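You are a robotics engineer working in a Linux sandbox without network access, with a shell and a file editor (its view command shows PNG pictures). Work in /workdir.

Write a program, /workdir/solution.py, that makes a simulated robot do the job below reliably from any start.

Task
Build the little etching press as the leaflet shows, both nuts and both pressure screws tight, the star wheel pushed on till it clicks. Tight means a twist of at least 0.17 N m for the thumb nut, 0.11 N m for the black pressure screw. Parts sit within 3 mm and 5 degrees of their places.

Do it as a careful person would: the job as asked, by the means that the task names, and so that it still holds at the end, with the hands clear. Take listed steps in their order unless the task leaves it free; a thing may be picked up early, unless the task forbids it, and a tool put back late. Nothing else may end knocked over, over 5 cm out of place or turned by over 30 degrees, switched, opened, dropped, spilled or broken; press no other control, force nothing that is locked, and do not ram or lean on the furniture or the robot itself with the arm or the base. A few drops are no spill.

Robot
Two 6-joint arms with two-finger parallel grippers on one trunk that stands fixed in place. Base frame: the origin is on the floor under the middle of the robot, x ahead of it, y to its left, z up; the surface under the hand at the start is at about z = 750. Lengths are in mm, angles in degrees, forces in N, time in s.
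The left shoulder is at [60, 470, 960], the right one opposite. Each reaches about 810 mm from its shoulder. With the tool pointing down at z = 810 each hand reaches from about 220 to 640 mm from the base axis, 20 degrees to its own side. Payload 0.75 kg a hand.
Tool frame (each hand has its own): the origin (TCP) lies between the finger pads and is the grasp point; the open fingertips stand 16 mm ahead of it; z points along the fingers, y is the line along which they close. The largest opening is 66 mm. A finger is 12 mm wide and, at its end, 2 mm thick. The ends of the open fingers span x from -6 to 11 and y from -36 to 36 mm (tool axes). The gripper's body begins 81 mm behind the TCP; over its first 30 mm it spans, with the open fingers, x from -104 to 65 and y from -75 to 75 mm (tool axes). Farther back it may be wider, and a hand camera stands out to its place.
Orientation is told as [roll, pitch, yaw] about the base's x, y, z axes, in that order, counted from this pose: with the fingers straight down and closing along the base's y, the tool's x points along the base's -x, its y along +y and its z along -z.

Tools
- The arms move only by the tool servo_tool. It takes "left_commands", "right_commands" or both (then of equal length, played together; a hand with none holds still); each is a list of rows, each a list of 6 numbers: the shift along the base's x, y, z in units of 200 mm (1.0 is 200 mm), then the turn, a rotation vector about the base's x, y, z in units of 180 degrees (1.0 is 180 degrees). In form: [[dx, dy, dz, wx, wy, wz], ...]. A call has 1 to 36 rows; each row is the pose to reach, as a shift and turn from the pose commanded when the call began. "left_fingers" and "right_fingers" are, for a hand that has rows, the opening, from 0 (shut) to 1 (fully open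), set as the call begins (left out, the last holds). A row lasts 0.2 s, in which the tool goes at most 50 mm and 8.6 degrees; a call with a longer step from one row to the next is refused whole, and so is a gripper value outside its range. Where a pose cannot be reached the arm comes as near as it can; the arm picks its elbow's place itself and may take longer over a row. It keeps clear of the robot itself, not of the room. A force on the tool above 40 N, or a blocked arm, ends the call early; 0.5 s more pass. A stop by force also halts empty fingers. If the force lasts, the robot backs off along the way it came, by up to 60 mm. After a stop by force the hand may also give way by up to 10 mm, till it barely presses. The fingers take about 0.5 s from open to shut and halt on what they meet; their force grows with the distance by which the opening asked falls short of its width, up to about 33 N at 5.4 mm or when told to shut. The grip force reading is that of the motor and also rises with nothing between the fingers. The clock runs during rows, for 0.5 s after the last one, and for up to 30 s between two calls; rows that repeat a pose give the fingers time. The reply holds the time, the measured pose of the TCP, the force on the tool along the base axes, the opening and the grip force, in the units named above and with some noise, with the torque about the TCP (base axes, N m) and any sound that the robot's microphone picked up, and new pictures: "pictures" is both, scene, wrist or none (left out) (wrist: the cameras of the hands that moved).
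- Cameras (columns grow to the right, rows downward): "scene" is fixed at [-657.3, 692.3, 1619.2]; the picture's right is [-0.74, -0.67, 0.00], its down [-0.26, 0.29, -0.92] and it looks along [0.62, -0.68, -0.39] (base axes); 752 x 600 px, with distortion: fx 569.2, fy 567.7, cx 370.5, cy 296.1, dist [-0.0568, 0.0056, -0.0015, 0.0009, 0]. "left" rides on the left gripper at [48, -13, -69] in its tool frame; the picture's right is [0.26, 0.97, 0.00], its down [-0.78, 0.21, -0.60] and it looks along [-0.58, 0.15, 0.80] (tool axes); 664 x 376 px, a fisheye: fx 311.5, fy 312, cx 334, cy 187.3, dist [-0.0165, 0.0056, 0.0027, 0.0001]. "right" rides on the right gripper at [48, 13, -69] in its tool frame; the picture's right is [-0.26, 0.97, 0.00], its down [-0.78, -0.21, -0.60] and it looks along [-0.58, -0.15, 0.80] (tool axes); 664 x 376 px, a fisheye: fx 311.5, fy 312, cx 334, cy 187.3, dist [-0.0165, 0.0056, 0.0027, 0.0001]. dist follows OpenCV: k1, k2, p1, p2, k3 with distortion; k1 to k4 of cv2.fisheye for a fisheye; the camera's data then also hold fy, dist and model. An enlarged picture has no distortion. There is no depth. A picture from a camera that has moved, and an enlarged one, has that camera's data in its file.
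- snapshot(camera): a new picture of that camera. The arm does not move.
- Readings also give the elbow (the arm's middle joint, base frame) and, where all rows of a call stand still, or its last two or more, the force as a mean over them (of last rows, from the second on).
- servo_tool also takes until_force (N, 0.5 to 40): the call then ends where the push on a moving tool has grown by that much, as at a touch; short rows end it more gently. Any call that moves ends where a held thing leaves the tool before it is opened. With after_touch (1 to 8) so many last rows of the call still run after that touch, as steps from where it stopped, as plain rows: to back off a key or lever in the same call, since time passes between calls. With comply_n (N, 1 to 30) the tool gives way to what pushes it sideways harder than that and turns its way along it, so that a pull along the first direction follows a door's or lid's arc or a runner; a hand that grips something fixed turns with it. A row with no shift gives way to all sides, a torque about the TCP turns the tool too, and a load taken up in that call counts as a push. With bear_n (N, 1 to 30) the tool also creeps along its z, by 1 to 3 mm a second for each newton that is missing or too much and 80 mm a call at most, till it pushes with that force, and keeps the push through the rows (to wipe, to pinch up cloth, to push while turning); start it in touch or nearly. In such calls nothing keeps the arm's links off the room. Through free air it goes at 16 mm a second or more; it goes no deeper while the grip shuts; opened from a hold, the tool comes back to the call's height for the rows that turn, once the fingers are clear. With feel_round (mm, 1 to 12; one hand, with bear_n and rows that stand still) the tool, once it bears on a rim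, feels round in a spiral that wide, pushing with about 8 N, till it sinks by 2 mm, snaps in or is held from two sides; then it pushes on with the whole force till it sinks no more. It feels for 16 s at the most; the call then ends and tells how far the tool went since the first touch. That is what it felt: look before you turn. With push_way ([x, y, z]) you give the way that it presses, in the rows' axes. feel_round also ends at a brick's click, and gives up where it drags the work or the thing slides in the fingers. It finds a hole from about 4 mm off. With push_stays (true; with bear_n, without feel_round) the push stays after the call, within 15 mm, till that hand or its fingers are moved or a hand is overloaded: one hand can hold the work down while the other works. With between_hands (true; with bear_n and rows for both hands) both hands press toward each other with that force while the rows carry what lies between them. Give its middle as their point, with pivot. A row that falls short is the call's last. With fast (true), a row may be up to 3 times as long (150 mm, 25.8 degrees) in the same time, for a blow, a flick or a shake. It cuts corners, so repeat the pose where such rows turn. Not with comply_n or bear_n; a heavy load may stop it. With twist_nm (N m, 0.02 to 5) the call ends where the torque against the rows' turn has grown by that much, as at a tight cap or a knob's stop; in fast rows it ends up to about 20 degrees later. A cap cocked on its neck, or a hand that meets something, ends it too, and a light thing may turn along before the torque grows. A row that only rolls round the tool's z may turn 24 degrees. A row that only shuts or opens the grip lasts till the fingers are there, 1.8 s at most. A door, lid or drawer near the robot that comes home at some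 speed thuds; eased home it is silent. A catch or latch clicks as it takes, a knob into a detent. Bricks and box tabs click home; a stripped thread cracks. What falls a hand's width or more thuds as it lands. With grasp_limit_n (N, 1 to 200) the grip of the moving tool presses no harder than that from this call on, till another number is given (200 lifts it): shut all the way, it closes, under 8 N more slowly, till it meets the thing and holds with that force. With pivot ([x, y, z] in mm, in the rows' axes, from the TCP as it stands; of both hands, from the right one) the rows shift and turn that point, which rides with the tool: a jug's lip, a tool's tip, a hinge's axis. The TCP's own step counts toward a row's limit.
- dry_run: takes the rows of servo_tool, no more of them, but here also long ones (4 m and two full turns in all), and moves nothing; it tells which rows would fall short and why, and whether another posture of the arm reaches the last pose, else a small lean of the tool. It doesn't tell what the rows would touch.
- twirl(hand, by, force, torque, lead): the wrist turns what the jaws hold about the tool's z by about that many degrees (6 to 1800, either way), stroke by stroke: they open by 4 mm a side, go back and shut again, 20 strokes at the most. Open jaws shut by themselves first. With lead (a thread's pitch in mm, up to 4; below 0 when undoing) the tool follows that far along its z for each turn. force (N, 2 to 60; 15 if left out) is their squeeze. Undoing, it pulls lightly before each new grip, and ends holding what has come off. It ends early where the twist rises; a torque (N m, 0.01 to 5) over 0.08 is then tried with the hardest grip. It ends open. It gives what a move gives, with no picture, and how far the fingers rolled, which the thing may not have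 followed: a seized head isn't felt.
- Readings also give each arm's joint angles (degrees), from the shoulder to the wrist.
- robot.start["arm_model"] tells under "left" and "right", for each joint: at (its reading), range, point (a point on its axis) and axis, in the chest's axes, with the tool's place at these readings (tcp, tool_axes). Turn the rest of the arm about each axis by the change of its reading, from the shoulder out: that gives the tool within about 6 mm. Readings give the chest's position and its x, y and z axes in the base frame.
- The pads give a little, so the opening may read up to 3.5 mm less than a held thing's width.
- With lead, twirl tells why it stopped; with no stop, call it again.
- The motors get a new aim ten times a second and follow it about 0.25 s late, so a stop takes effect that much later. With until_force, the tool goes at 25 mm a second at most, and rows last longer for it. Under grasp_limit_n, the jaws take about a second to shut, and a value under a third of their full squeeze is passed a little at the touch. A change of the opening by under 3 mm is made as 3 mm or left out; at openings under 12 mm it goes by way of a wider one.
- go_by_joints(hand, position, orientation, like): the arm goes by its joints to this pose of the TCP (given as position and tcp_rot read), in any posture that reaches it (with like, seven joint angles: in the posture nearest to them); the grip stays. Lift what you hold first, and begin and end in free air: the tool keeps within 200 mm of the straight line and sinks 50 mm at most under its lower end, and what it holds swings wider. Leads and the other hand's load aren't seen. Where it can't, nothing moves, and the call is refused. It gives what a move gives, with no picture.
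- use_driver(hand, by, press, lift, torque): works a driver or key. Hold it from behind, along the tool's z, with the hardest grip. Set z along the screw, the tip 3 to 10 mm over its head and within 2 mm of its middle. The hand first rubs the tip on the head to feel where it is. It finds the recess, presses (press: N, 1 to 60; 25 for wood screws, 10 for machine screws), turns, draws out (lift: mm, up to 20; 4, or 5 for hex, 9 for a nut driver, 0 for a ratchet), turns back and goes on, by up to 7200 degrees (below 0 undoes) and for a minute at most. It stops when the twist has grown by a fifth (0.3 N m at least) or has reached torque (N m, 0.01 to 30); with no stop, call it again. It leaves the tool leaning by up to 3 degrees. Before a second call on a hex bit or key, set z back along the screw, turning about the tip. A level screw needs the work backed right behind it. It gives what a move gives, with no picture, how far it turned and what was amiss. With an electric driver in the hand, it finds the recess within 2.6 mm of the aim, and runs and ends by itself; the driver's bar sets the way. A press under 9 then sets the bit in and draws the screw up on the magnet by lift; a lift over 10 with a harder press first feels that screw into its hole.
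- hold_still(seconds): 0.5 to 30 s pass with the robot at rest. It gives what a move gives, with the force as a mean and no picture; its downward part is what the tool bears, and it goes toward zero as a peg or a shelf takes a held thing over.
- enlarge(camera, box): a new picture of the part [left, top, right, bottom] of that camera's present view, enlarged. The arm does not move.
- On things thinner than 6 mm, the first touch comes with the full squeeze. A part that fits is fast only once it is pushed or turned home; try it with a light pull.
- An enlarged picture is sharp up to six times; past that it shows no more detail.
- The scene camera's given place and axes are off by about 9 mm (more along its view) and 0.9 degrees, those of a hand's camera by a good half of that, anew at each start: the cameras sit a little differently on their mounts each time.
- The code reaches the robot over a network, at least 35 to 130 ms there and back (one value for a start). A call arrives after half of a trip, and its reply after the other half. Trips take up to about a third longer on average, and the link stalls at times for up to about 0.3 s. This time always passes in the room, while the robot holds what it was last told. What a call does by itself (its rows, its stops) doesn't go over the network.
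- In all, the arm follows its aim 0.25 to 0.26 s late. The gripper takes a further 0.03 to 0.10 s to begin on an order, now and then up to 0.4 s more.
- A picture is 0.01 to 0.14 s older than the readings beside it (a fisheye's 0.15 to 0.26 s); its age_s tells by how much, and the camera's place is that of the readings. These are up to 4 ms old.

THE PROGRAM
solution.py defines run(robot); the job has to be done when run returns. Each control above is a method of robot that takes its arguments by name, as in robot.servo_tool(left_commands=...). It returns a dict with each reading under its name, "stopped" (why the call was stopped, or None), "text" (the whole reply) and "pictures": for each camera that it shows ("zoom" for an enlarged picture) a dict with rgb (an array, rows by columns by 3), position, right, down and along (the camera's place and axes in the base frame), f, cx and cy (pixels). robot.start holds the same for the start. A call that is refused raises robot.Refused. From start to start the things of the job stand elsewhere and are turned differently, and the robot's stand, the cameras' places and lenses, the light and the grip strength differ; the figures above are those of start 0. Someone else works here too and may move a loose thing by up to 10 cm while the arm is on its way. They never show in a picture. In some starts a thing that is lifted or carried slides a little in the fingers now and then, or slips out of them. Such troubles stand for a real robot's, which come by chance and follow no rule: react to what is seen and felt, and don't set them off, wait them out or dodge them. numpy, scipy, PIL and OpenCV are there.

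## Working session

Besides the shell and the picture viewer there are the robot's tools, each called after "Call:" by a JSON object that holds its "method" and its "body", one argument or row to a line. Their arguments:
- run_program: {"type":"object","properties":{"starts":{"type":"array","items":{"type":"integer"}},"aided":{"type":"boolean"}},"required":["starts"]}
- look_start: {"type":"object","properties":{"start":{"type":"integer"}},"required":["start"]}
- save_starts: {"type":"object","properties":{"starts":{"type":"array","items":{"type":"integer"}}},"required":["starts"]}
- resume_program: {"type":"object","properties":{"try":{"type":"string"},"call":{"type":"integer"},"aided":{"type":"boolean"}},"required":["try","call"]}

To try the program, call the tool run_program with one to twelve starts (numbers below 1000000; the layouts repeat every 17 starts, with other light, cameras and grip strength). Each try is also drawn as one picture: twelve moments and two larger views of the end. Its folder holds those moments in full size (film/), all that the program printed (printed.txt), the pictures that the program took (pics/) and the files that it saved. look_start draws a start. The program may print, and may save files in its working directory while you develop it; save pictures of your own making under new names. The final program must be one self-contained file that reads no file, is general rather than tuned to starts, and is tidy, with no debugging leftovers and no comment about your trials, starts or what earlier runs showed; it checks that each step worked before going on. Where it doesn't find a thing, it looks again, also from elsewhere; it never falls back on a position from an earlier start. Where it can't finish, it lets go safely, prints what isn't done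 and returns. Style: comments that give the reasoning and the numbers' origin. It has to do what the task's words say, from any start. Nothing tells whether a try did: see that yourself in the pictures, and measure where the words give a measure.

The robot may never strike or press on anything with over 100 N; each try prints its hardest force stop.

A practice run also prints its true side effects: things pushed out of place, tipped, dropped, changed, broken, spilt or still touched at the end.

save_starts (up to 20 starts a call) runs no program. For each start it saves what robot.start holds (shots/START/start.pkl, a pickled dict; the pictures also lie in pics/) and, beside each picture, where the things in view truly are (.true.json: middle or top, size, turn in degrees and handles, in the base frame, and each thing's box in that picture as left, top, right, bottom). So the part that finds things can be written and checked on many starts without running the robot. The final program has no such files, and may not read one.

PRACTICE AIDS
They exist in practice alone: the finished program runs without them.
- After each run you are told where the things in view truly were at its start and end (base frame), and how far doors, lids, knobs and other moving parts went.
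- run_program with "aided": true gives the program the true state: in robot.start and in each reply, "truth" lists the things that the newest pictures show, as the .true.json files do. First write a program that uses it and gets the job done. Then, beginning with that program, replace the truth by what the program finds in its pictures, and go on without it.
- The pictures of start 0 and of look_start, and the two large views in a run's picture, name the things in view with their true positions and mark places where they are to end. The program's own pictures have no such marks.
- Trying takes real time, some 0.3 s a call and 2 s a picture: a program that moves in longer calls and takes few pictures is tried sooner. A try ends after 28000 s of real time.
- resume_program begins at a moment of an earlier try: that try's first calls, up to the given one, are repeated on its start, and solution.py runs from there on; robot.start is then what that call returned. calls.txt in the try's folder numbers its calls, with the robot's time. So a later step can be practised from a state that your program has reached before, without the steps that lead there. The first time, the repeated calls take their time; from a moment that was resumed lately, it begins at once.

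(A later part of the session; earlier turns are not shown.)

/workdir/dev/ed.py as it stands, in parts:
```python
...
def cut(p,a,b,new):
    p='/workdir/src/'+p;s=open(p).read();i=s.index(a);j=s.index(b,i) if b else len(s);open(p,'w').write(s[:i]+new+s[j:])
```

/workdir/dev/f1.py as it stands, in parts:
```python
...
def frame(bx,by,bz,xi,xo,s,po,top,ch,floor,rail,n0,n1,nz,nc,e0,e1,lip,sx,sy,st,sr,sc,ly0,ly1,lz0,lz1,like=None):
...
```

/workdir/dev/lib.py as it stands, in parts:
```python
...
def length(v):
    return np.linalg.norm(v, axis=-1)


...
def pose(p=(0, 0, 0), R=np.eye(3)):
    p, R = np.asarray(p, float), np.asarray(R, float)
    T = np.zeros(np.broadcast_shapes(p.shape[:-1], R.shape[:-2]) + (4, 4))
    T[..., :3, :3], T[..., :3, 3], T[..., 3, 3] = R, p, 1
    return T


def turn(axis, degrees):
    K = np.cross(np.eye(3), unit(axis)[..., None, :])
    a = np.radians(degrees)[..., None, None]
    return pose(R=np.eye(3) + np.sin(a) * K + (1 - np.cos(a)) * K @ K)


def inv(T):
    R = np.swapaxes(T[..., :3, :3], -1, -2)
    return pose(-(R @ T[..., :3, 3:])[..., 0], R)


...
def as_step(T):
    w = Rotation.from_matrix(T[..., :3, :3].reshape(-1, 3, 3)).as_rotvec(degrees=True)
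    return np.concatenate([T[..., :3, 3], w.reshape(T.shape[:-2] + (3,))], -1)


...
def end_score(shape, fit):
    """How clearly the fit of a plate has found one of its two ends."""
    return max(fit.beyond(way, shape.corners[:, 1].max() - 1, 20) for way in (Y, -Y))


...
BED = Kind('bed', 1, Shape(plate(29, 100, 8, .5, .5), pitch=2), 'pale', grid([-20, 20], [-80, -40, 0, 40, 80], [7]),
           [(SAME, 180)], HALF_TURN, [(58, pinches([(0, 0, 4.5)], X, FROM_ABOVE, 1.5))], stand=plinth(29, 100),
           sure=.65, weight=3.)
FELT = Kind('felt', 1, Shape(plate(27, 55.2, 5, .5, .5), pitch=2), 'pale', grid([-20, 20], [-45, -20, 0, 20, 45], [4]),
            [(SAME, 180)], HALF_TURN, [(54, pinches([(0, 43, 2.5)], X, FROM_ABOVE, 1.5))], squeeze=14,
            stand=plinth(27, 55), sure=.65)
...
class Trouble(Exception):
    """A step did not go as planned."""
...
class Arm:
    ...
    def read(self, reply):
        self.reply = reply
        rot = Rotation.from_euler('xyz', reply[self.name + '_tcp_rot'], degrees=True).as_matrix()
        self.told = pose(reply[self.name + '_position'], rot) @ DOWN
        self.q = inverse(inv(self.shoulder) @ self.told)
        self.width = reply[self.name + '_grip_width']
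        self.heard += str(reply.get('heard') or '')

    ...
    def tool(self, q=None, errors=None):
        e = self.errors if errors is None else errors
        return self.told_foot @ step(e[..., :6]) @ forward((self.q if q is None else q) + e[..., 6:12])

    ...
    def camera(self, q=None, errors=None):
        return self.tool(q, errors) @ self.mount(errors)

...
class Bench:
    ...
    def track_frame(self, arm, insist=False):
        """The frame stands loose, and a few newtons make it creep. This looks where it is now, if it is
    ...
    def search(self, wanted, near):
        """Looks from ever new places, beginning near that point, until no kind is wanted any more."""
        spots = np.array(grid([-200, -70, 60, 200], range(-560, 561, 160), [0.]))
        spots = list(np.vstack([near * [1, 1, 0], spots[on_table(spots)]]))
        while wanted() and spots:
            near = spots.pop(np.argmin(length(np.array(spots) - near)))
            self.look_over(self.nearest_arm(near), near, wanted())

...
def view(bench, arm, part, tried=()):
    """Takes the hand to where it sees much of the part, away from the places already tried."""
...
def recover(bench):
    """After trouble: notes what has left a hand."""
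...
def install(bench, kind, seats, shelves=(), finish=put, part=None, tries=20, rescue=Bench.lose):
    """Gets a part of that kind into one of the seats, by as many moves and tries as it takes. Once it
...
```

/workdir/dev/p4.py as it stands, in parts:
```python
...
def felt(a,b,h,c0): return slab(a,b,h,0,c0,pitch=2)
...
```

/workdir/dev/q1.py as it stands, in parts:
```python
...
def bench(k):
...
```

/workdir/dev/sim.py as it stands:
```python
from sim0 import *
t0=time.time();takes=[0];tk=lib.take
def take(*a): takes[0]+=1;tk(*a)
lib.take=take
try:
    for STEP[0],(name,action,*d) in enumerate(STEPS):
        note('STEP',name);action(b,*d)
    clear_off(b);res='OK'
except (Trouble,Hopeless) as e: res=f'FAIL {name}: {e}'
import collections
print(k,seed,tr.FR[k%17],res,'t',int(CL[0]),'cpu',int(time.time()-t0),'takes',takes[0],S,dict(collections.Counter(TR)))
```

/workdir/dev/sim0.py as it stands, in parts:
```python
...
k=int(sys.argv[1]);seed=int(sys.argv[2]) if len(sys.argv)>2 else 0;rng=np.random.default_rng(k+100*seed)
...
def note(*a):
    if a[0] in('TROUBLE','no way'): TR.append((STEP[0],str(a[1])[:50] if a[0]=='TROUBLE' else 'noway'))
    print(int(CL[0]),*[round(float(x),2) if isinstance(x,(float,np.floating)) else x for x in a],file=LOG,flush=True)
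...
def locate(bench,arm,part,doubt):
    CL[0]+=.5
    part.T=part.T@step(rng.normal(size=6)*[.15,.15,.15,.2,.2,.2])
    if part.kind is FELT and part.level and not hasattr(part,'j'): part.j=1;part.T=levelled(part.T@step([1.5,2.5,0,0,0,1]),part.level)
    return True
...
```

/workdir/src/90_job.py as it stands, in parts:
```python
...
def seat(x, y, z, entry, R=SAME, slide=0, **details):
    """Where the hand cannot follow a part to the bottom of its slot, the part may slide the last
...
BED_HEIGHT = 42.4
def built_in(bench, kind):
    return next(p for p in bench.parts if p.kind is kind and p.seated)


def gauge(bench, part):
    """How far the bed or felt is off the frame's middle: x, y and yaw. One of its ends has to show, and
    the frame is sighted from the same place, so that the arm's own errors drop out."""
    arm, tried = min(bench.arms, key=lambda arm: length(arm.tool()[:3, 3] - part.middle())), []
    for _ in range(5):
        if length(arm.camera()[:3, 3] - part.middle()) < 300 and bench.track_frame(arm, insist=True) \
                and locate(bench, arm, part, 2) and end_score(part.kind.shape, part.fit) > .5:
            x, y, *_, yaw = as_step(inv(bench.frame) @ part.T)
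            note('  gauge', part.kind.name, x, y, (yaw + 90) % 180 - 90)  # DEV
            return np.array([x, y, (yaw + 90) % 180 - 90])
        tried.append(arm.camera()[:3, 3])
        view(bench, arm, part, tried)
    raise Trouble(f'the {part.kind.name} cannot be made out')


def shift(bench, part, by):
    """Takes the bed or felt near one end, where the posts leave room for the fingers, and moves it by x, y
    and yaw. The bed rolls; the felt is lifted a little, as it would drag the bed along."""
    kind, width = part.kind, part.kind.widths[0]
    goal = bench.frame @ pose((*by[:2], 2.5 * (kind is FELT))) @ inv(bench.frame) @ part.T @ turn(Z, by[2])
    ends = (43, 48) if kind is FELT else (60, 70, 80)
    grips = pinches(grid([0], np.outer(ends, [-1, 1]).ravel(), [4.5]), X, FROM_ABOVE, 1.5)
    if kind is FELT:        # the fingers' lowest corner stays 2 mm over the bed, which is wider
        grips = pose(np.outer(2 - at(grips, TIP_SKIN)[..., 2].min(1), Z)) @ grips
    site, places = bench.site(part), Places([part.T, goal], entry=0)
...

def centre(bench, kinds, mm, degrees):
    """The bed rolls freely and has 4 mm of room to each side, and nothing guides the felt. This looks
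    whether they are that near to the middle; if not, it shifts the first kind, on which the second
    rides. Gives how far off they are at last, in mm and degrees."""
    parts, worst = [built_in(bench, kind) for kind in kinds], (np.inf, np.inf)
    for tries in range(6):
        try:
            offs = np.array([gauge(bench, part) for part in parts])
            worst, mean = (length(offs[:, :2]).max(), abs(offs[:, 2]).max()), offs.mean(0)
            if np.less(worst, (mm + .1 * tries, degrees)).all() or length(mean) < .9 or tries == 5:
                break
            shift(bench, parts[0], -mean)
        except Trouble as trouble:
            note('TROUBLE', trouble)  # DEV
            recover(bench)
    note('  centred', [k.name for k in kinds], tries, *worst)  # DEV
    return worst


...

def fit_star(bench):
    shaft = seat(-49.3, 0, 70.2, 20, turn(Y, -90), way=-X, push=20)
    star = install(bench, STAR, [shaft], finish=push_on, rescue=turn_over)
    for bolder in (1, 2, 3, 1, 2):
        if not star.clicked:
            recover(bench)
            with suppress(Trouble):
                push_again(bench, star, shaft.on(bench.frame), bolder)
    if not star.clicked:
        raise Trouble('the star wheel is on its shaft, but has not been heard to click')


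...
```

```bash
cd /workdir; for k in 048_start87 048_start100 050_start110 050_start115 050_start111 050_start113 050_start112 048_start101; do echo == $k; grep -h "gauge\|SAVED" runs/$k/notes.txt | awk '/SAVED felt/{f=1} f||/gauge/' | tail -n +3 | awk '/SAVED/{if($0~/felt|screw|star/)printf "| %s%s |",$3,$4; next}{printf " %s(%s,%s,%s)",substr($3,1,1),$4,$5,$6}'; echo; done; grep "locate bed\|locate felt\|track" runs/048_start87/notes.txt | tail -5 | cut -c1-200
```

```text
== 048_start87
 b(-0.35,-0.41,0.35) b(-0.23,1.52,0.31) b(0.25,-0.47,0.17) f(-0.27,0.16,-0.08) b(0.18,-0.5,0.14) f(-0.23,0.12,-0.03)| felt8 | b(0.75,1.52,0.53) f(-1.15,0.26,-0.04)| lookat || farpressure || nearpressure || starwheel | b(2.76,-0.3,-0.49) f(-1.94,-0.55,-0.71)| lastlook |
== 048_start100
 b(-0.33,-1.5,-0.07) b(-0.95,-0.7,-0.37) f(-0.95,1.11,-0.07) b(-0.26,-0.45,0.04) f(-1.07,1.12,-0.12)| felt8 | b(0.35,-0.44,0.5) f(-0.88,3.03,0.03) b(-0.56,-1.3,-0.19) f(-0.87,0.37,-0.06)| lookat || farpressure || nearpressure || starwheel | b(0.41,-1.59,0.23) f(0.19,1.16,0.19)| lastlook |
== 050_start110
 b(-0.22,-0.04,0.68) f(-1.14,-1.03,0.18) f(0.77,-0.75,0.67) b(-0.5,0.08,0.72) f(0.76,-0.67,0.63)| felt8 | b(0.26,0.79,0.88) f(1.08,0.65,0.7)| lookat || farpressure || nearpressure || starwheel | b(0.6,-0.95,0.75) f(2.56,-0.63,0.75) b(-1.46,0.57,-0.52) f(0.91,-0.65,-0.27)| lastlook |
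== 050_start115
 b(0.79,0.88,0.21) f(-0.53,0.59,-0.19) b(0.98,0.67,0.29) f(-0.58,0.84,-0.27)| felt8 | b(0.98,1.7,0.41) f(0.04,1.52,0.09)| lookat || farpressure || nearpressure || starwheel | b(1.62,-0.11,0.21) f(-0.88,0.97,-0.03)| lastlook |
== 050_start111
 b(-0.57,-0.37,-0.93) f(-0.42,0.19,-0.21) b(-0.55,-0.4,-0.89) f(-0.38,0.21,-0.26)| felt8 | b(-0.45,0.13,-0.81) f(0.32,-7.75,0.22) b(-1.28,3.07,-0.66) f(0.07,3.32,0.87) b(-0.57,0.35,-0.12) f(0.27,0.83,1.1)| lookat || farpressure || nearpressure || starwheel | b(-0.3,-0.24,-0.05) f(1.79,1.05,1.06)| lastlook |
== 050_start113
 b(-1.28,-0.33,-0.08) b(-1.2,-0.62,-0.03) b(-1.06,0.44,-0.06) f(-0.15,-0.45,-0.14) b(-0.17,0.62,0.66) f(-0.15,-0.24,-0.16)| felt8 | b(-0.67,0.65,0.22) f(-0.05,-0.17,-0.21)| lookat || farpressure || nearpressure || starwheel | b(-0.59,-0.31,-0.12) f(1.74,0.07,-0.16)| lastlook |
== 050_start112
 b(0.12,-0.33,1.16) f(0.17,0.68,0.34) b(0.19,-0.45,1.16) f(0.15,0.57,0.25)| felt8 | b(0.11,0.06,1.2) f(-1.03,-3.93,0.12) b(-0.57,1.02,0.3) f(-0.9,1.46,-0.27)| lookat || farpressure || nearpressure || starwheel | b(6.5,0.1,1.31) f(1.01,0.49,-0.12) b(2.86,-0.8,1.2) f(2.91,0.23,1.04) b(1.7,-1.54,1.43) f(1.87,-0.63,1.37)| lastlook |
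== 048_start101
 b(0.42,-0.98,0.9) f(-0.53,-1.55,0.19) f(-1.19,-1.1,-2.38) f(-1.22,0.08,0.29) b(-1.02,0.6,-2.89) f(-0.92,-0.36,-0.03) b(1.18,3.4,-2.19) f(1.22,3.7,1.1) b(0.34,0.86,-2.63) f(0.68,0.98,0.71) b(0.81,1.38,-2.46) f(1.13,1.36,0.9)| felt8 | b(0.93,1.39,-1.94) f(2.22,1.8,1.28) b(-0.46,0.19,-2.45) f(0.08,0.02,0.94)| lookat || farpressure || nearpressure || starwheel | b(-1.11,-0.13,-2.09) f(0.88,-0.15,1.11)| lastlook |
184|   track [0.78, 0.78] 485 [-0.68 -0.8   0.11  0.12 -0.    0.34] TRUE none
185|   track [0.78, 0.78] 669 [ 0.72 -1.25  0.38  0.03  0.06 -0.1 ] TRUE none
186|   locate bed [0.89, 0.89, 0.72, 0.72, 0.9] 0.84 193 moved [ 2.   -1.84  0.07  0.   -0.01 -1.02] at [ 3.49 -1.55 46.47] TRUE [ 2  0 46] yaw -90.0 tilt 0
186|   track [0.78, 0.78] 678 [ 0.79 -1.28  0.39  0.02  0.06 -0.11] TRUE none
187|   locate felt [0.59, 0.57, 0.31, 0.21, 0.71] 0.32 102 moved [ 0.79  0.81 -0.03 -0.02 -0.   -0.67] at [-1.15 -1.83 52.87] TRUE [ 2 -1 53] yaw 90.0 tilt 0
```

```bash
cd /workdir; cat > dev/n13.py <<'EOF'
import re,glob,sys
for d in sorted(sum([glob.glob(f'/workdir/runs/{r}_start*') for r in sys.argv[1:]],[])):
    L=open(d+'/notes.txt').read().split('\n');out=[];stage=''
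    for i,l in enumerate(L):
        if 'SAVED' in l: stage=l.split('SAVED')[1].split()[-1]; stage=re.search(r' (\d+) \d+ t',l).group(1) if ' t ' in l else '0'
        if 'gauge' in l and int(stage)>=14:
            loc=next(x for x in L[i::-1] if 'locate' in x)
            m=re.search(r'locate (\w+) \[(.*?)\] (\S+) (\d+) .* at \[(.*?)\] TRUE \[(.*?)\]',loc)
            if not m: continue
            a=[float(x) for x in m[5].split()];t=[float(x) for x in m[6].split()]
            out.append(f"{stage}{m[1][0]} {max(eval(m[2])):.2f}/{m[3]}/{m[4]} ({a[0]-t[0]:+.1f},{a[1]-t[1]:+.1f})")
    print(d[-12:],' '.join(out))
EOF
python dev/n13.py 048 050; grep -A90 "SAVED star" runs/050_start112/notes.txt | grep "locate\|track\|gauge\|pic\|shut" | cut -c1-190
```

```text
048_start100 14b 0.91/0.84/144 (+0.8,+0.7) 14f 0.99/0.99/55 (+0.6,+1.2) 14b 0.87/0.82/265 (-0.8,+1.4) 14f 0.87/0.86/142 (-0.1,+0.1) 18b 0.83/0.78/422 (+0.4,+0.3) 18f 0.62/0.47/100 (+1.1,+0.1)
048_start101 14b 0.81/0.63/361 (+0.8,+0.2) 14f 0.67/0.57/160 (+0.1,+0.6) 14b 0.83/0.8/458 (-0.0,+0.4) 14f 0.80/0.76/389 (-0.4,+0.2) 18b 0.83/0.46/608 (+0.5,+0.2) 18f 0.76/0.65/272 (+0.6,+0.2)
/048_start86 
/048_start87 14b 0.92/0.9/160 (+0.9,+0.7) 14f 0.75/0.78/98 (-1.0,-0.5) 18b 0.90/0.84/193 (+1.5,-1.6) 18f 0.71/0.32/102 (-3.1,-0.8)
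/048_start88 14b 0.93/0.92/304 (-0.1,+0.1) 14f 0.73/0.61/374 (+0.1,+0.7) 18b 0.85/0.79/475 (+0.8,+0.2) 18f 0.61/0.54/131 (+1.1,-0.3)
/048_start89 14b 0.94/0.91/267 (-0.0,+0.5) 14f 0.63/0.29/136 (-1.2,-0.1) 18b 0.79/0.54/533 (+0.5,+0.6) 18f 0.81/0.71/176 (+0.5,+0.2)
/048_start90 14b 0.84/0.79/425 (+0.0,+0.2) 14f 0.72/0.55/186 (+0.1,+0.3) 18b 0.83/0.61/506 (+0.0,+0.5) 18f 0.80/0.75/249 (+0.2,-0.1)
/048_start92 
/048_start94 
/048_start95 
/048_start98 14b 0.89/0.86/160 (+0.8,+0.4) 14f 0.81/0.78/222 (+0.3,+0.5)
/048_start99 14b 0.78/0.73/368 (+1.0,+0.4) 14f 0.75/0.55/202 (+0.9,+0.4) 18b 0.86/0.77/198 (+0.2,-0.6) 18f 0.77/0.74/344 (+0.2,-0.3)
050_start102 14b 0.94/0.94/108 (+0.1,+0.7) 14f 0.79/0.73/312 (-0.4,+0.7) 14b 0.72/0.59/395 (-1.2,+0.4) 14f 0.78/0.69/311 (-0.3,+0.8) 14b 0.72/0.6/455 (+0.9,+0.5) 14f 0.79/0.72/301 (-0.9,-0.3) 14b 0.83/0.78/395 (+0.7,+0.2) 14f 0.80/0.74/306 (-0.8,+0.6) 14b 0.84/0.75/394 (-0.3,+0.3) 14f 0.76/0.55/320 (-0.6,-0.1) 18b 0.78/0.28/576 (+0.3,-0.1) 18f 0.82/0.67/190 (+0.2,-0.5)
050_start103 14b 0.90/0.9/211 (+0.6,+0.7) 14f 0.81/0.6/106 (+1.2,+0.2) 18b 0.81/0.67/466 (+0.2,-0.1) 18f 0.79/0.72/225 (-0.1,-0.3)
050_start107 14b 0.84/0.74/405 (+0.5,+0.2) 14f 0.80/0.73/166 (+0.8,+0.2) 14b 0.84/0.75/247 (+0.4,-0.4) 14f 0.81/0.72/232 (+0.3,+0.3) 18b 0.80/0.64/569 (-0.5,+0.5) 18f 0.83/0.75/218 (+0.2,+0.5) 18b 0.89/0.84/301 (+0.0,+0.9) 18f 0.66/0.58/235 (+0.1,+1.2)
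050_start108 14b 0.91/0.86/267 (+0.3,-0.4) 14f 0.83/0.81/378 (-0.1,+0.3) 18b 0.88/0.88/467 (-0.1,+0.1) 18f 0.63/0.41/205 (+0.7,-0.2)
050_start109 14b 0.85/0.7/409 (+1.6,+0.1) 14f 0.74/0.65/210 (+1.3,+1.4) 14b 0.81/0.78/228 (-0.1,+1.4) 14f 0.66/0.06/108 (-0.8,+0.6)
050_start110 14b 0.89/0.83/193 (-0.2,+1.1) 14f 0.81/0.77/336 (-0.1,+0.1) 18b 0.86/0.76/432 (-0.2,+0.0) 18f 0.70/0.09/113 (-0.3,+0.4) 18b 0.88/0.79/261 (-0.2,+0.3) 18f 0.81/0.79/130 (+0.2,-0.9)
050_start111 14b 0.92/0.89/215 (+0.7,+1.1) 14f 0.94/0.67/45 (+0.6,-8.5) 14b 0.87/0.81/251 (+0.2,+0.8) 14f 0.82/0.79/121 (+0.6,-1.0) 14b 0.88/0.81/281 (+0.1,-0.1) 14f 0.86/0.83/146 (-0.1,-1.6) 18b 0.88/0.87/609 (-0.3,-0.4) 18f 0.79/0.77/230 (+0.8,-0.1)
050_start112 14b 0.88/0.85/181 (+0.9,+0.7) 14f 0.99/0.99/55 (-2.0,-5.6) 14b 0.87/0.79/245 (+0.1,+1.0) 14f 0.77/0.07/145 (-0.4,-0.2) 18b 0.82/0.75/74 (+7.3,+0.1) 18f 0.81/0.8/294 (+0.2,-0.2) 18b 0.84/0.74/226 (-0.4,+0.5) 18f 0.85/0.89/174 (-0.4,+0.5) 18b 0.84/0.71/232 (+0.6,+0.6) 18f 0.86/0.77/168 (-0.3,+0.5)
050_start113 14b 0.89/0.85/202 (+0.2,+0.4) 14f 0.83/0.79/106 (-0.2,-0.5) 18b 0.80/0.72/469 (+0.0,-0.4) 18f 0.66/0.06/121 (+0.3,-1.0)
050_start114 14b 0.81/0.65/151 (-0.6,+0.9) 14f 0.98/0.98/56 (-2.4,+1.8) 14b 0.87/0.85/238 (-0.6,+1.0) 14f 0.82/0.78/130 (-0.9,-0.6) 18b 0.74/0.49/468 (+0.1,-0.1) 18f 0.70/0.26/149 (-0.3,-0.5) 18b 0.84/0.76/231 (-0.9,+0.1) 18f 0.73/0.05/133 (-1.1,-0.2)
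050_start115 14b 0.77/0.73/158 (+0.5,+0.5) 14f 0.72/0.36/125 (+1.0,+0.8) 18b 0.78/0.44/323 (+1.1,-0.2) 18f 0.63/0.11/122 (-1.4,-0.2)
050_start118 14b 0.84/0.2/343 (-0.3,-0.2) 14f 0.73/0.68/170 (-0.4,+0.2) 14b 0.84/0.81/265 (-0.4,-1.4) 14f 0.71/0.63/171 (-0.5,-0.7)
206|   track [0.82, 0.82] 699 [ 1.8  -0.05 -0.35  0.06  0.    0.05] TRUE none
207|      pic 266
207|   locate bed [0.66, 0.67, 0.69, 0.69, 0.82] 0.75 74 moved [-7.06  0.96  0.11  0.   -0.01  1.01] at [ 8.29  0.06 46.51] TRUE [ 1  0 46] yaw -90.0 tilt 0
207|      pic 267
207|   gauge bed 6.5 0.1 1.31
207|   track [0.82, 0.82] 709 [ 1.87 -0.01 -0.31  0.06 -0.    0.04] TRUE none
207|      pic 268
208|   locate felt [0.45, 0.54, 0.51, 0.51, 0.73] 0.62 22 moved [-1.3   0.18  0.04 -0.    0.   -0.06] at [ 2.26  1.26 52.94] TRUE [ 3  1 53] yaw 90.0 tilt 0
208|      pic 269
208|   track [0.74, 0.74] 949 [ 2.15  0.32  0.03  0.06 -0.03  0.22] TRUE none
208|      pic 270
210|   locate felt [0.64, 0.41, 0.41, 0.23, 0.81] 0.8 294 moved [-1.92  0.96  0.08  0.01  0.02  0.15] at [ 3.16  0.81 52.98] TRUE [ 3  1 53] yaw 90.0 tilt 0
210|      pic 271
210|   gauge felt 1.01 0.49 -0.12
210|   locate bed [0.88, 0.57, 0.54, 0.53, 0.88] 0.8 256 moved [ 7.41 -0.59 -0.36  0.06  0.01 -1.54] at [ 1.22  0.83 46.04] TRUE [ 1  0 46] yaw -90.0 tilt 0
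210|      pic 272
211|   locate bed [0.41, 0.11, 0.12, 0.13, 0.85] 0.7 256 moved [ 0.59  0.11 -0.3   0.07  0.02 -0.28] at [ 0.64  0.73 46.1 ] TRUE [ 1  0 46] yaw -90.0 tilt 0
211|      pic 273
211|   shut 57.4 58.0 32.7 [ 1.27 -0.4  -0.68  0.18  0.13 -0.03]
211|   track [0.76, 0.76] 297 [ 1.71  0.29 -0.31 -0.06  0.03  0.02] TRUE none
211|      pic 274
212|   locate bed [0.41, 0.07, 0.09, 0.12, 0.84] 0.74 226 moved [-0.52 -0.15 -0.43  0.08  0.01  0.48] at [ 4.57 -0.5  45.97] TRUE [ 5 -1 46] yaw -89.0 tilt 0
212|      pic 275
212|   gauge bed 2.86 -0.8 1.2
212|   track [0.77, 0.77] 291 [ 1.68  0.27 -0.26 -0.05  0.04 -0.01] TRUE none
212|      pic 276
213|   locate felt [0.6, 0.16, 0.19, 0.22, 0.85] 0.89 174 moved [-6.04 -0.81 -0.03  0.01  0.    1.75] at [ 4.59  0.5  52.87] TRUE [ 5  0 53] yaw 91.0 tilt 0
213|      pic 277
213|   gauge felt 2.91 0.23 1.04
214|   locate bed [0.36, 0.08, 0.07, 0.12, 0.88] 0.82 248 moved [ 0.22 -0.11 -0.38  0.06  0.01  0.01] at [ 4.32 -0.42 46.02] TRUE [ 5 -1 46] yaw -89.0 tilt 0
214|      pic 278
214|   locate bed [0.39, 0.11, 0.11, 0.12, 0.85] 0.73 250 moved [-0.27 -0.1  -0.51  0.09  0.01  0.11] at [ 4.58 -0.3  45.89] TRUE [ 5 -1 46] yaw -89.0 tilt 0
214|      pic 279
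214|   shut 57.7 58.0 33.0 [-0.08  1.41  0.66 -0.31 -0.05  0.25]
215|   track [0.74, 0.73] 283 [ 1.91  0.09 -0.36 -0.08  0.03  0.03] TRUE none
215|      pic 280
215|   locate bed [0.39, 0.39, 0.1, 0.1, 0.84] 0.71 232 moved [-1.08  0.82 -0.49  0.08  0.01  1.28] at [ 3.61 -1.45 45.91] TRUE [ 3 -2 46] yaw -89.0 tilt 0
215|      pic 281
215|   gauge bed 1.7 -1.54 1.43
216|   track [0.71, 0.71] 289 [ 1.87  0.15 -0.35 -0.07  0.03  0.02] TRUE none
216|      pic 282
216|   locate felt [0.73, 0.63, 0.19, 0.26, 0.86] 0.77 168 moved [-1.17  0.92 -0.    0.    0.    1.37] at [ 3.74 -0.48 52.9 ] TRUE [ 4 -1 53] yaw 91.0 tilt 0
216|      pic 283
216|   gauge felt 1.87 -0.63 1.37
```

```bash
cd /workdir; for d in runs/047_start* runs/048_start* runs/050_start*; do b=$(grep "locate bed.*TRUE \[" $d/notes.txt | tail -1 | sed 's/.*TRUE//'); f=$(grep "locate felt.*TRUE \[" $d/notes.txt | tail -1 | sed 's/.*TRUE//'); t=$(grep " track" $d/notes.txt | tail -1 | sed 's/.*\] [0-9]* \[/[/; s/TRUE.*//'); echo "${d:5} $b | $f | $t"; done
```

```text
047_start68  [ 4  1 46] yaw -90.0 tilt 0 |  [ 5  2 53] yaw -90.0 tilt 0 | [ 2.72  2.65  0.21 -0.02  0.03  0.06] 
047_start70  [ 0 -2 46] yaw 90.0 tilt 0 |  [ 2  0 53] yaw -91.0 tilt 0 | [ 1.44 -1.4  -0.16  0.01  0.04  0.06] 
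047_start71  [ 4  2 46] yaw -90.0 tilt 0 |  [ 4  2 53] yaw 90.0 tilt 0 | [2.58 1.43 0.34 0.11 0.03 0.01] 
047_start74  [ 2  0 46] yaw -91.0 tilt 0 |  [ 4  2 53] yaw 89.0 tilt 0 | [ 2.5   0.7  -0.27  0.01 -0.02 -0.25] 
047_start75  [-1 -1 46] yaw 90.0 tilt 0 |  [-1 -1 53] yaw -90.0 tilt 0 | [ 0.85  0.75 -0.47  0.08 -0.04 -0.04] 
047_start76  [ 3 -3 46] yaw -90.0 tilt 0 |  [ 3 -3 53] yaw 90.0 tilt 0 | [ 3.11 -2.    0.11 -0.01  0.01 -0.32] 
047_start77  [ 2 -2 46] yaw 90.0 tilt 0 |  [ 3 -1 53] yaw -91.0 tilt 0 | [ 2.9  -1.29 -0.31  0.   -0.05 -0.21] 
047_start78  [ 3 -2 46] yaw 90.0 tilt 0 |  [ 4 -2 53] yaw 90.0 tilt 0 | [ 2.81 -1.25  0.23 -0.02  0.1  -0.06] 
047_start79  [ 2 -1 46] yaw -90.0 tilt 0 |  [ 2  0 53] yaw 90.0 tilt 0 | [ 0.98 -1.04  0.16 -0.01 -0.01  0.34] 
047_start80  [ 2 -3 46] yaw 90.0 tilt 0 |  [ 3 -3 53] yaw -90.0 tilt 0 | [ 2.01 -0.65 -0.4   0.   -0.04 -0.16] 
047_start81  [ 2 -2 46] yaw -89.0 tilt 0 |  [ 1  0 53] yaw 90.0 tilt 0 | [ 1.14 -1.12 -0.06 -0.05 -0.01  0.07] 
047_start84  [ 5  0 46] yaw -89.0 tilt 0 |  [ 5  2 53] yaw -88.0 tilt 0 | [3.2  1.61 0.07 0.01 0.   0.07] 
048_start100  [ 2 -3 46] yaw -90.0 tilt 0 |  [ 1  0 53] yaw 90.0 tilt 0 | [ 1.96 -1.09 -0.18  0.03 -0.1  -0.11] 
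048_start101  [ 0 -1 46] yaw -93.0 tilt 0 |  [ 2 -1 53] yaw -90.0 tilt 0 | [ 1.7  -0.63  0.02  0.02 -0.03 -0.9 ] 
048_start86  [ 0  0 46] yaw -90.0 tilt 0 |  [ 0  0 53] yaw -90.0 tilt 0 | [ 0.39 -0.36 -0.6  -0.04 -0.09  0.28] 
048_start87  [ 2  0 46] yaw -90.0 tilt 0 |  [ 2 -1 53] yaw 90.0 tilt 0 | [ 0.79 -1.28  0.39  0.02  0.06 -0.11] 
048_start88  [ 0 -1 46] yaw -90.0 tilt 0 |  [ 1  0 53] yaw 90.0 tilt 0 | [ 0.87 -0.7  -0.12  0.01 -0.19 -0.27] 
048_start89  [ 3  0 46] yaw -90.0 tilt 0 |  [ 4  1 53] yaw -90.0 tilt 0 | [ 3.65  0.89 -0.13 -0.01 -0.02 -0.11] 
048_start90  [ 4 -3 46] yaw -90.0 tilt 0 |  [ 5 -3 53] yaw -90.0 tilt 0 | [ 4.4  -2.25  0.04  0.   -0.03  0.14] 
048_start92  |  | [ 0.6   0.06 -0.72  0.01 -0.03 -0.2 ] 
048_start94  [ 0 -1 46] yaw 90.0 tilt 0 |  [ 1 -1 53] yaw 90.0 tilt 0 | [ 0.4  -0.01 -0.2   0.08 -0.02 -0.09] 
048_start95  [ 1  0 46] yaw 90.0 tilt 0 |  [-1 -1 53] yaw 90.0 tilt 0 | [ 0.09 -0.49 -0.41 -0.01  0.01  0.01] 
048_start98  [ 1 -1 46] yaw -90.0 tilt 0 |  [ 2 -1 53] yaw 90.0 tilt 0 | [ 0.4  -1.85 -0.19  0.04  0.   -0.06] 
048_start99  [ 2 -1 46] yaw -89.0 tilt 0 |  [ 2  1 53] yaw 90.0 tilt 0 | [ 1.57  0.55 -0.34 -0.06 -0.05  0.36] 
050_start102  [ 2  1 46] yaw -91.0 tilt 0 |  [ 2  1 53] yaw -91.0 tilt 0 | [ 1.01 -0.16 -0.04 -0.03 -0.   -0.07] 
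050_start103  [ 3 -3 46] yaw -90.0 tilt 0 |  [ 4 -3 53] yaw -90.0 tilt 0 | [ 2.91 -3.19  0.4  -0.03  0.06 -0.34] 
050_start107  [ 5 -2 46] yaw -90.0 tilt 0 |  [ 5 -3 53] yaw -92.0 tilt 0 | [ 4.23 -0.51 -0.5   0.06  0.05 -0.81] 
050_start108  [ 0  0 46] yaw -90.0 tilt 0 |  [ 1  1 53] yaw 89.0 tilt 0 | [ 0.45 -0.36  0.12 -0.01 -0.01 -0.25] 
050_start109  [ 3 -1 46] yaw 90.0 tilt 0 |  [ 3 -1 53] yaw -91.0 tilt 0 | [ 4.44  0.61 -0.36  0.14 -0.11 -0.44] 
050_start110  [ 2 -2 46] yaw 89.0 tilt 0 |  [ 4 -2 53] yaw 89.0 tilt 0 | [ 3.26 -2.24 -0.13 -0.04  0.05 -0.17] 
050_start111  [ 2  0 46] yaw -90.0 tilt 0 |  [ 3  1 53] yaw -89.0 tilt 0 | [ 1.97 -0.11 -0.2   0.04 -0.08 -0.14] 
050_start112  [ 3 -2 46] yaw -89.0 tilt 0 |  [ 4 -1 53] yaw 91.0 tilt 0 | [ 1.87  0.15 -0.35 -0.07  0.03  0.02] 
050_start113  [ 0  0 46] yaw -90.0 tilt 0 |  [ 2  1 53] yaw 90.0 tilt 0 | [ 0.57 -0.1   0.06  0.05 -0.1   0.45] 
050_start114  [ 4 -2 46] yaw -90.0 tilt 0 |  [ 4 -1 53] yaw 90.0 tilt 0 | [ 1.92 -0.52 -0.21 -0.04  0.03 -0.17] 
050_start115  [ 3 -1 46] yaw -90.0 tilt 0 |  [ 3  0 53] yaw 90.0 tilt 0 | [ 2.51 -1.17 -0.02  0.06 -0.22 -0.1 ] 
050_start118  [ 1  2 46] yaw -90.0 tilt 0 |  [ 1 -1 53] yaw -90.0 tilt 0 | [ 2.87  2.32  0.13  0.01  0.01 -0.02] 
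```

```bash
cd /workdir/dev; cat > /tmp/e.py <<'EOF'
from ed import *
cut('90_job.py','def gauge','def shift','''def gauge(bench, part):
    """How far the bed or felt is off the frame's middle: x, y and yaw. One of its ends has to show, and
    the frame is sighted from the same place, so that the arm's own errors drop out. A fit to under 200
    edge points may have caught on the wrong edge; of such sights the median of three is taken."""
    arm, tried, sights = min(bench.arms, key=lambda arm: length(arm.tool()[:3, 3] - part.middle())), [], []
    for _ in range(7):
        if length(arm.camera()[:3, 3] - part.middle()) < 300 and bench.track_frame(arm, insist=True):
            before = part.T
            if locate(bench, arm, part, 2) and end_score(part.kind.shape, part.fit) > .5:
                x, y, *_, yaw = as_step(inv(bench.frame) @ part.T)
                sights += [(x, y, (yaw + 90) % 180 - 90)] * (5 if part.fit.count > 200 else 1)
                note('  sight', part.kind.name, *sights[-1], part.fit.count)  # DEV
            if len(sights) > 2:
                x, y, yaw = off = np.median(sights, 0)
                part.T = bench.frame @ pose((x, y, part.level)) @ turn(Z, yaw)
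                note('  gauge', part.kind.name, *off)  # DEV
                return off
            part.T = before
        tried.append(arm.camera()[:3, 3])
        view(bench, arm, part, tried)
    raise Trouble(f'the {part.kind.name} cannot be made out')


''')
cut('90_job.py','def centre','def fit_star','''def centre(bench, kinds, mm, degrees, under=None):
    """The bed rolls freely and has 4 mm of room to each side, and nothing guides the felt. This looks
    whether they are that near to the middle of the frame, or of the part under them; if not, it shifts
    the first kind, on which the second rides. Gives how far off they are at last, in mm and degrees."""
    parts, worst = [built_in(bench, kind) for kind in kinds], (np.inf, np.inf)
    for tries in range(6):
        try:
            middle = gauge(bench, built_in(bench, under)) if under else 0
            offs = np.array([gauge(bench, part) for part in parts]) - middle
            worst, mean = (length(offs[:, :2]).max(), abs(offs[:, 2]).max()), offs.mean(0)
            if np.less(worst, (mm + .1 * tries, degrees)).all() or length(mean) < .9 or tries == 5:
                break
            shift(bench, parts[0], -mean)
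        except Trouble as trouble:
            note('TROUBLE', trouble)  # DEV
            recover(bench)
    note('  centred', [k.name for k in kinds], tries, *worst)  # DEV
    return worst


def lay_bed(bench):
    """There is no room for fingers at the middle of a centred bed, so it is put down off centre."""
    install(bench, BED, [seat(0, y, BED_HEIGHT, 84, within=(9, 4)) for y in (-58, -46, 46, 58)]).level = BED_HEIGHT
    if centre(bench, [BED], 1.3, 1.5)[0] > 5:
        raise Trouble('the bed cannot be rolled to the middle')


def lay_felt(bench):
    """Laying the felt may nudge the bed, so the felt is put right on the bed, and then both in the frame."""
    install(bench, FELT, [seat(0, 0, BED_HEIGHT + 9.5, 75, slide=4, within=(9, 8))]).level = BED_HEIGHT + 8
    centre(bench, [FELT], 1.3, 2, under=BED)
    if centre(bench, [BED, FELT], 1.5, 2.5)[0] > 5:
        raise Trouble('the felt cannot be brought to the middle')


''')
EOF
PYTHONPATH=. python /tmp/e.py && python build.py && python lint.py; cat sim0.py | cut -c1-220; (for k in 0 5 7; do PYTHONPATH=.:$PYTHONPATH timeout 180 python sim.py $k 1; done)
```

```text
"""kinematic dry simulation of the planner: python sim.py k [seed]"""
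import sys,os,pickle,time;sys.path.insert(0,'/workdir/dev')
import lib,truth as tr
from lib import *
np.set_printoptions(precision=1,suppress=True,linewidth=200)
k=int(sys.argv[1]);seed=int(sys.argv[2]) if len(sys.argv)>2 else 0;rng=np.random.default_rng(k+100*seed)
LOG=open(f'/tmp/sim_{k}_{seed}.txt','w');CL=[0.];TR=[]
def note(*a):
    if a[0] in('TROUBLE','no way'): TR.append((STEP[0],str(a[1])[:50] if a[0]=='TROUBLE' else 'noway'))
    print(int(CL[0]),*[round(float(x),2) if isinstance(x,(float,np.floating)) else x for x in a],file=LOG,flush=True)
STEP=[0]
lib.note=note;lib.keep=lambda *a:None;lib.truth=lambda *a:''
class R:
    Refused=ZeroDivisionError;start=pickle.load(open(f'/workdir/shots/{k%17}/start.pkl','rb'))
    def dry_run(s,**a): return {'text':'every row'}
b=Bench(R());base=pose(-np.array([*tr.FR[k%17],765.]))
def follow(s,path,rest=3,learn=.5,push=None,**o):
    CL[0]+=.2*(len(path)+rest)+.6;s.q=np.array(path[-1])+rng.normal(size=6)*[.05,.1,.1,.1,.1,.1];s.reply=dict(s.reply,t=CL[0])
def fingers(s,o,**a): s.opening=o;s.width=o or W[0];CL[0]+=1.2
W=[0];sa=lib.shut_at
def shut_at(arm,T,w): W[0]=w;sa(arm,T,w)
lib.shut_at=shut_at
Arm.follow=follow;Arm.set_fingers=fingers;Arm.call=lambda *a,**k:None;Arm.anchor=lambda s:None
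for a in b.arms:
    a.told_foot=base@a.shoulder;a.errors=rng.normal(size=18)*np.array([3,3,3,.3,.3,1.5,0,.8,.8,4,3,3,4,4,8,.5,.5,.5]);a.anchored=True
    a.skin=hand_skin(a.told_mount[:3,3],a.mount()[:3,3])
b.fixtures.append((PLATFORM,base))
class F:
    score=.8
    def beyond(s,*a): return 1
for t in tr.things(k):
    K=[x for x in KINDS if x.name in t['name']]
    if not K or any(length(p.middle()-t['w'])<12 for p in b.parts): continue
    K=K[0];w=t['w']+0.;g=-5. if w[2]>0 else -15.;yaw=t['yaw']+90 if K.raised else rng.uniform(0,360)
    rest=min([T for T,_ in K.rests][:1 if K is SCREW else 9],key=lambda T:abs(at(T,K.shape.middle)[2]+g+K.raised-w[2])+(rng.uniform(0,.5) if seed%2 else .1*(T[2,2]<0)))
    if K is UPPER: yaw=0
    b.parts.append(Part(K,pose((w[0],w[1],g+K.raised))@turn(Z,yaw)@rest,F()))
for x in (-4,-80): b.parts.append(Part(BUSH,pose((x,-374,-5)),F()))
if b.missing(): print('missing',[m.name for m in b.missing()])
def locate(bench,arm,part,doubt):
    CL[0]+=.5
    part.T=part.T@step(rng.normal(size=6)*[.15,.15,.15,.2,.2,.2])
    if part.kind is FELT and part.level and not hasattr(part,'j'): part.j=1;part.T=levelled(part.T@step([1.5,2.5,0,0,0,1]),part.level)
    return True
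def inspect(bench,arm):
    p=arm.held;p.grip=step(rng.normal(size=6)*[.3,.1,.3,.2,.5,.2])@p.grip;p.T=arm.tool()@p.grip;CL[0]+=.5
lib.locate=locate;lib.inspect=inspect;Bench.track_frame=lambda *a,**k:True
def lose(s,p):
    TR.append((STEP[0],'LOSE '+p.kind.name));note('LOSE')
    raise Hopeless('lost')
Bench.lose=lose
def screw_down(bench,arm,stroke,part,depth,tight):
    grasp(bench,arm,part,stroke[0],part.kind.widths[0]);arm.held=part.grip=None
    for z in (0,1):
        twist(arm,pose(-2*Z)@upright(part)@stroke[2::2],.12);swing_back(arm,part,stroke)
        if not z: part.T=pose((*part.T[:2,3]+rng.normal(size=2)*2,depth))
        shut_at(arm,part.T@stroke[0],part.kind.widths[0])
    CL[0]+=(2300/(4*len(stroke))*1.1+3)*(6+.2*len(stroke));S.append(4*len(stroke))
S=[];lib.screw_down=screw_down
def rock(arm,*a): arm.heard='snap';S.append('F%d'%a[2])
lib.rock=rock
for a in b.arms: park(a,b.site())Traceback (most recent call last):
  File "/workdir/dev/sim.py", line 7, in <module>
    note('STEP',name);action(b,*d)
                      ~~~~~~^^^^^^
  File "/workdir/dev/lib.py", line 2400, in lay_bed
    if centre(bench, [BED], 1.3, 1.5)[0] > 5:
       ~~~~~~^^^^^^^^^^^^^^^^^^^^^^^^
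  File "/workdir/dev/lib.py", line 2385, in centre
    offs = np.array([gauge(bench, part) for part in parts]) - middle
                     ~~~~~^^^^^^^^^^^^^
  File "/workdir/dev/lib.py", line 2331, in gauge
    sights += [(x, y, (yaw + 90) % 180 - 90)] * (5 if part.fit.count > 200 else 1)
                                                      ^^^^^^^^^^^^^^
AttributeError: 'F' object has no attribute 'count'
Traceback (most recent call last):
  File "/workdir/dev/sim.py", line 7, in <module>
    note('STEP',name);action(b,*d)
                      ~~~~~~^^^^^^
  File "/workdir/dev/lib.py", line 2400, in lay_bed
    if centre(bench, [BED], 1.3, 1.5)[0] > 5:
       ~~~~~~^^^^^^^^^^^^^^^^^^^^^^^^
  File "/workdir/dev/lib.py", line 2385, in centre
    offs = np.array([gauge(bench, part) for part in parts]) - middle
                     ~~~~~^^^^^^^^^^^^^
  File "/workdir/dev/lib.py", line 2331, in gauge
    sights += [(x, y, (yaw + 90) % 180 - 90)] * (5 if part.fit.count > 200 else 1)
                                                      ^^^^^^^^^^^^^^
AttributeError: 'F' object has no attribute 'count'
Traceback (most recent call last):
  File "/workdir/dev/sim.py", line 7, in <module>
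    note('STEP',name);action(b,*d)
                      ~~~~~~^^^^^^
  File "/workdir/dev/lib.py", line 2400, in lay_bed
    if centre(bench, [BED], 1.3, 1.5)[0] > 5:
       ~~~~~~^^^^^^^^^^^^^^^^^^^^^^^^
  File "/workdir/dev/lib.py", line 2385, in centre
    offs = np.array([gauge(bench, part) for part in parts]) - middle
                     ~~~~~^^^^^^^^^^^^^
  File "/workdir/dev/lib.py", line 2331, in gauge
    sights += [(x, y, (yaw + 90) % 180 - 90)] * (5 if part.fit.count > 200 else 1)
                                                      ^^^^^^^^^^^^^^
AttributeError: 'F' object has no attribute 'count'
```

```bash
cd /workdir; ls; ls dev src; wc -l src/*; cat dev/sim0.py
```

```text
dev
pics
runs
shots
solution.py
src
src_042
src_044
src_047
src_050
start0
dev:
__pycache__
build.py
c1.py
c2.py
core.py
devaid.py
dl.py
dv.py
ed.py
err7left.pkl
err7right.pkl
ex.py
f1.py
f2.py
g1.py
g2.py
g3.py
k1.pkl
k1.py
k2.pkl
k2.py
k3.py
kin.py
kin0.py
km.py
lib.py
lint.py
mos.py
n1.py
n10.py
n11.py
n12.py
n13.py
n2.py
n3.py
n4.py
n5.py
n6.py
n7.py
n8.py
n9.py
p1.py
p2.py
p3.py
p4.py
pl.pkl
pl1.py
pl2.py
pl3.py
pl4.py
pl5.py
pl6.py
pl7.py
plot.py
q1.py
s1.py
s2.py
s2b.py
s3.py
s4.py
sim.py
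sim0.py
sim2.py
t1.py
t2.py
truth.py
v1.py
x_cal.py
x_fine.py
x_idle.py
x_job.py
x_noise.py
x_nut.py
x_play.py
x_play2.py
x_reach.py
x_star.py
x_star2.py
x_star3.py
x_stiff.py
x_survey.py
x_watch.py

src:
05_dev.py
10_geometry.py
20_pictures.py
30_models.py
40_arm.py
50_site.py
55_bearings.py
60_search.py
70_plan.py
80_handling.py
85_threads.py
87_star.py
90_job.py
    11 src/05_dev.py
   191 src/10_geometry.py
   237 src/20_pictures.py
   237 src/30_models.py
   283 src/40_arm.py
   174 src/50_site.py
    84 src/55_bearings.py
   289 src/60_search.py
   148 src/70_plan.py
   348 src/80_handling.py
   129 src/85_threads.py
   163 src/87_star.py
   200 src/90_job.py
  2494 total
"""kinematic dry simulation of the planner: python sim.py k [seed]"""
import sys,os,pickle,time;sys.path.insert(0,'/workdir/dev')
import lib,truth as tr
from lib import *
np.set_printoptions(precision=1,suppress=True,linewidth=200)
k=int(sys.argv[1]);seed=int(sys.argv[2]) if len(sys.argv)>2 else 0;rng=np.random.default_rng(k+100*seed)
LOG=open(f'/tmp/sim_{k}_{seed}.txt','w');CL=[0.];TR=[]
def note(*a):
    if a[0] in('TROUBLE','no way'): TR.append((STEP[0],str(a[1])[:50] if a[0]=='TROUBLE' else 'noway'))
    print(int(CL[0]),*[round(float(x),2) if isinstance(x,(float,np.floating)) else x for x in a],file=LOG,flush=True)
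STEP=[0]
lib.note=note;lib.keep=lambda *a:None;lib.truth=lambda *a:''
class R:
    Refused=ZeroDivisionError;start=pickle.load(open(f'/workdir/shots/{k%17}/start.pkl','rb'))
    def dry_run(s,**a): return {'text':'every row'}
b=Bench(R());base=pose(-np.array([*tr.FR[k%17],765.]))
def follow(s,path,rest=3,learn=.5,push=None,**o):
    CL[0]+=.2*(len(path)+rest)+.6;s.q=np.array(path[-1])+rng.normal(size=6)*[.05,.1,.1,.1,.1,.1];s.reply=dict(s.reply,t=CL[0])
def fingers(s,o,**a): s.opening=o;s.width=o or W[0];CL[0]+=1.2
W=[0];sa=lib.shut_at
def shut_at(arm,T,w): W[0]=w;sa(arm,T,w)
lib.shut_at=shut_at
Arm.follow=follow;Arm.set_fingers=fingers;Arm.call=lambda *a,**k:None;Arm.anchor=lambda s:None
for a in b.arms:
    a.told_foot=base@a.shoulder;a.errors=rng.normal(size=18)*np.array([3,3,3,.3,.3,1.5,0,.8,.8,4,3,3,4,4,8,.5,.5,.5]);a.anchored=True
    a.skin=hand_skin(a.told_mount[:3,3],a.mount()[:3,3])
b.fixtures.append((PLATFORM,base))
class F:
    score=.8
    def beyond(s,*a): return 1
for t in tr.things(k):
    K=[x for x in KINDS if x.name in t['name']]
    if not K or any(length(p.middle()-t['w'])<12 for p in b.parts): continue
    K=K[0];w=t['w']+0.;g=-5. if w[2]>0 else -15.;yaw=t['yaw']+90 if K.raised else rng.uniform(0,360)
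    rest=min([T for T,_ in K.rests][:1 if K is SCREW else 9],key=lambda T:abs(at(T,K.shape.middle)[2]+g+K.raised-w[2])+(rng.uniform(0,.5) if seed%2 else .1*(T[2,2]<0)))
    if K is UPPER: yaw=0
    b.parts.append(Part(K,pose((w[0],w[1],g+K.raised))@turn(Z,yaw)@rest,F()))
for x in (-4,-80): b.parts.append(Part(BUSH,pose((x,-374,-5)),F()))
if b.missing(): print('missing',[m.name for m in b.missing()])
def locate(bench,arm,part,doubt):
    CL[0]+=.5
    part.T=part.T@step(rng.normal(size=6)*[.15,.15,.15,.2,.2,.2])
    if part.kind is FELT and part.level and not hasattr(part,'j'): part.j=1;part.T=levelled(part.T@step([1.5,2.5,0,0,0,1]),part.level)
    return True
def inspect(bench,arm):
    p=arm.held;p.grip=step(rng.normal(size=6)*[.3,.1,.3,.2,.5,.2])@p.grip;p.T=arm.tool()@p.grip;CL[0]+=.5
lib.locate=locate;lib.inspect=inspect;Bench.track_frame=lambda *a,**k:True
def lose(s,p):
    TR.append((STEP[0],'LOSE '+p.kind.name));note('LOSE')
    raise Hopeless('lost')
Bench.lose=lose
def screw_down(bench,arm,stroke,part,depth,tight):
    grasp(bench,arm,part,stroke[0],part.kind.widths[0]);arm.held=part.grip=None
    for z in (0,1):
        twist(arm,pose(-2*Z)@upright(part)@stroke[2::2],.12);swing_back(arm,part,stroke)
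        if not z: part.T=pose((*part.T[:2,3]+rng.normal(size=2)*2,depth))
        shut_at(arm,part.T@stroke[0],part.kind.widths[0])
    CL[0]+=(2300/(4*len(stroke))*1.1+3)*(6+.2*len(stroke));S.append(4*len(stroke))
S=[];lib.screw_down=screw_down
def rock(arm,*a): arm.heard='snap';S.append('F%d'%a[2])
lib.rock=rock
for a in b.arms: park(a,b.site())
```

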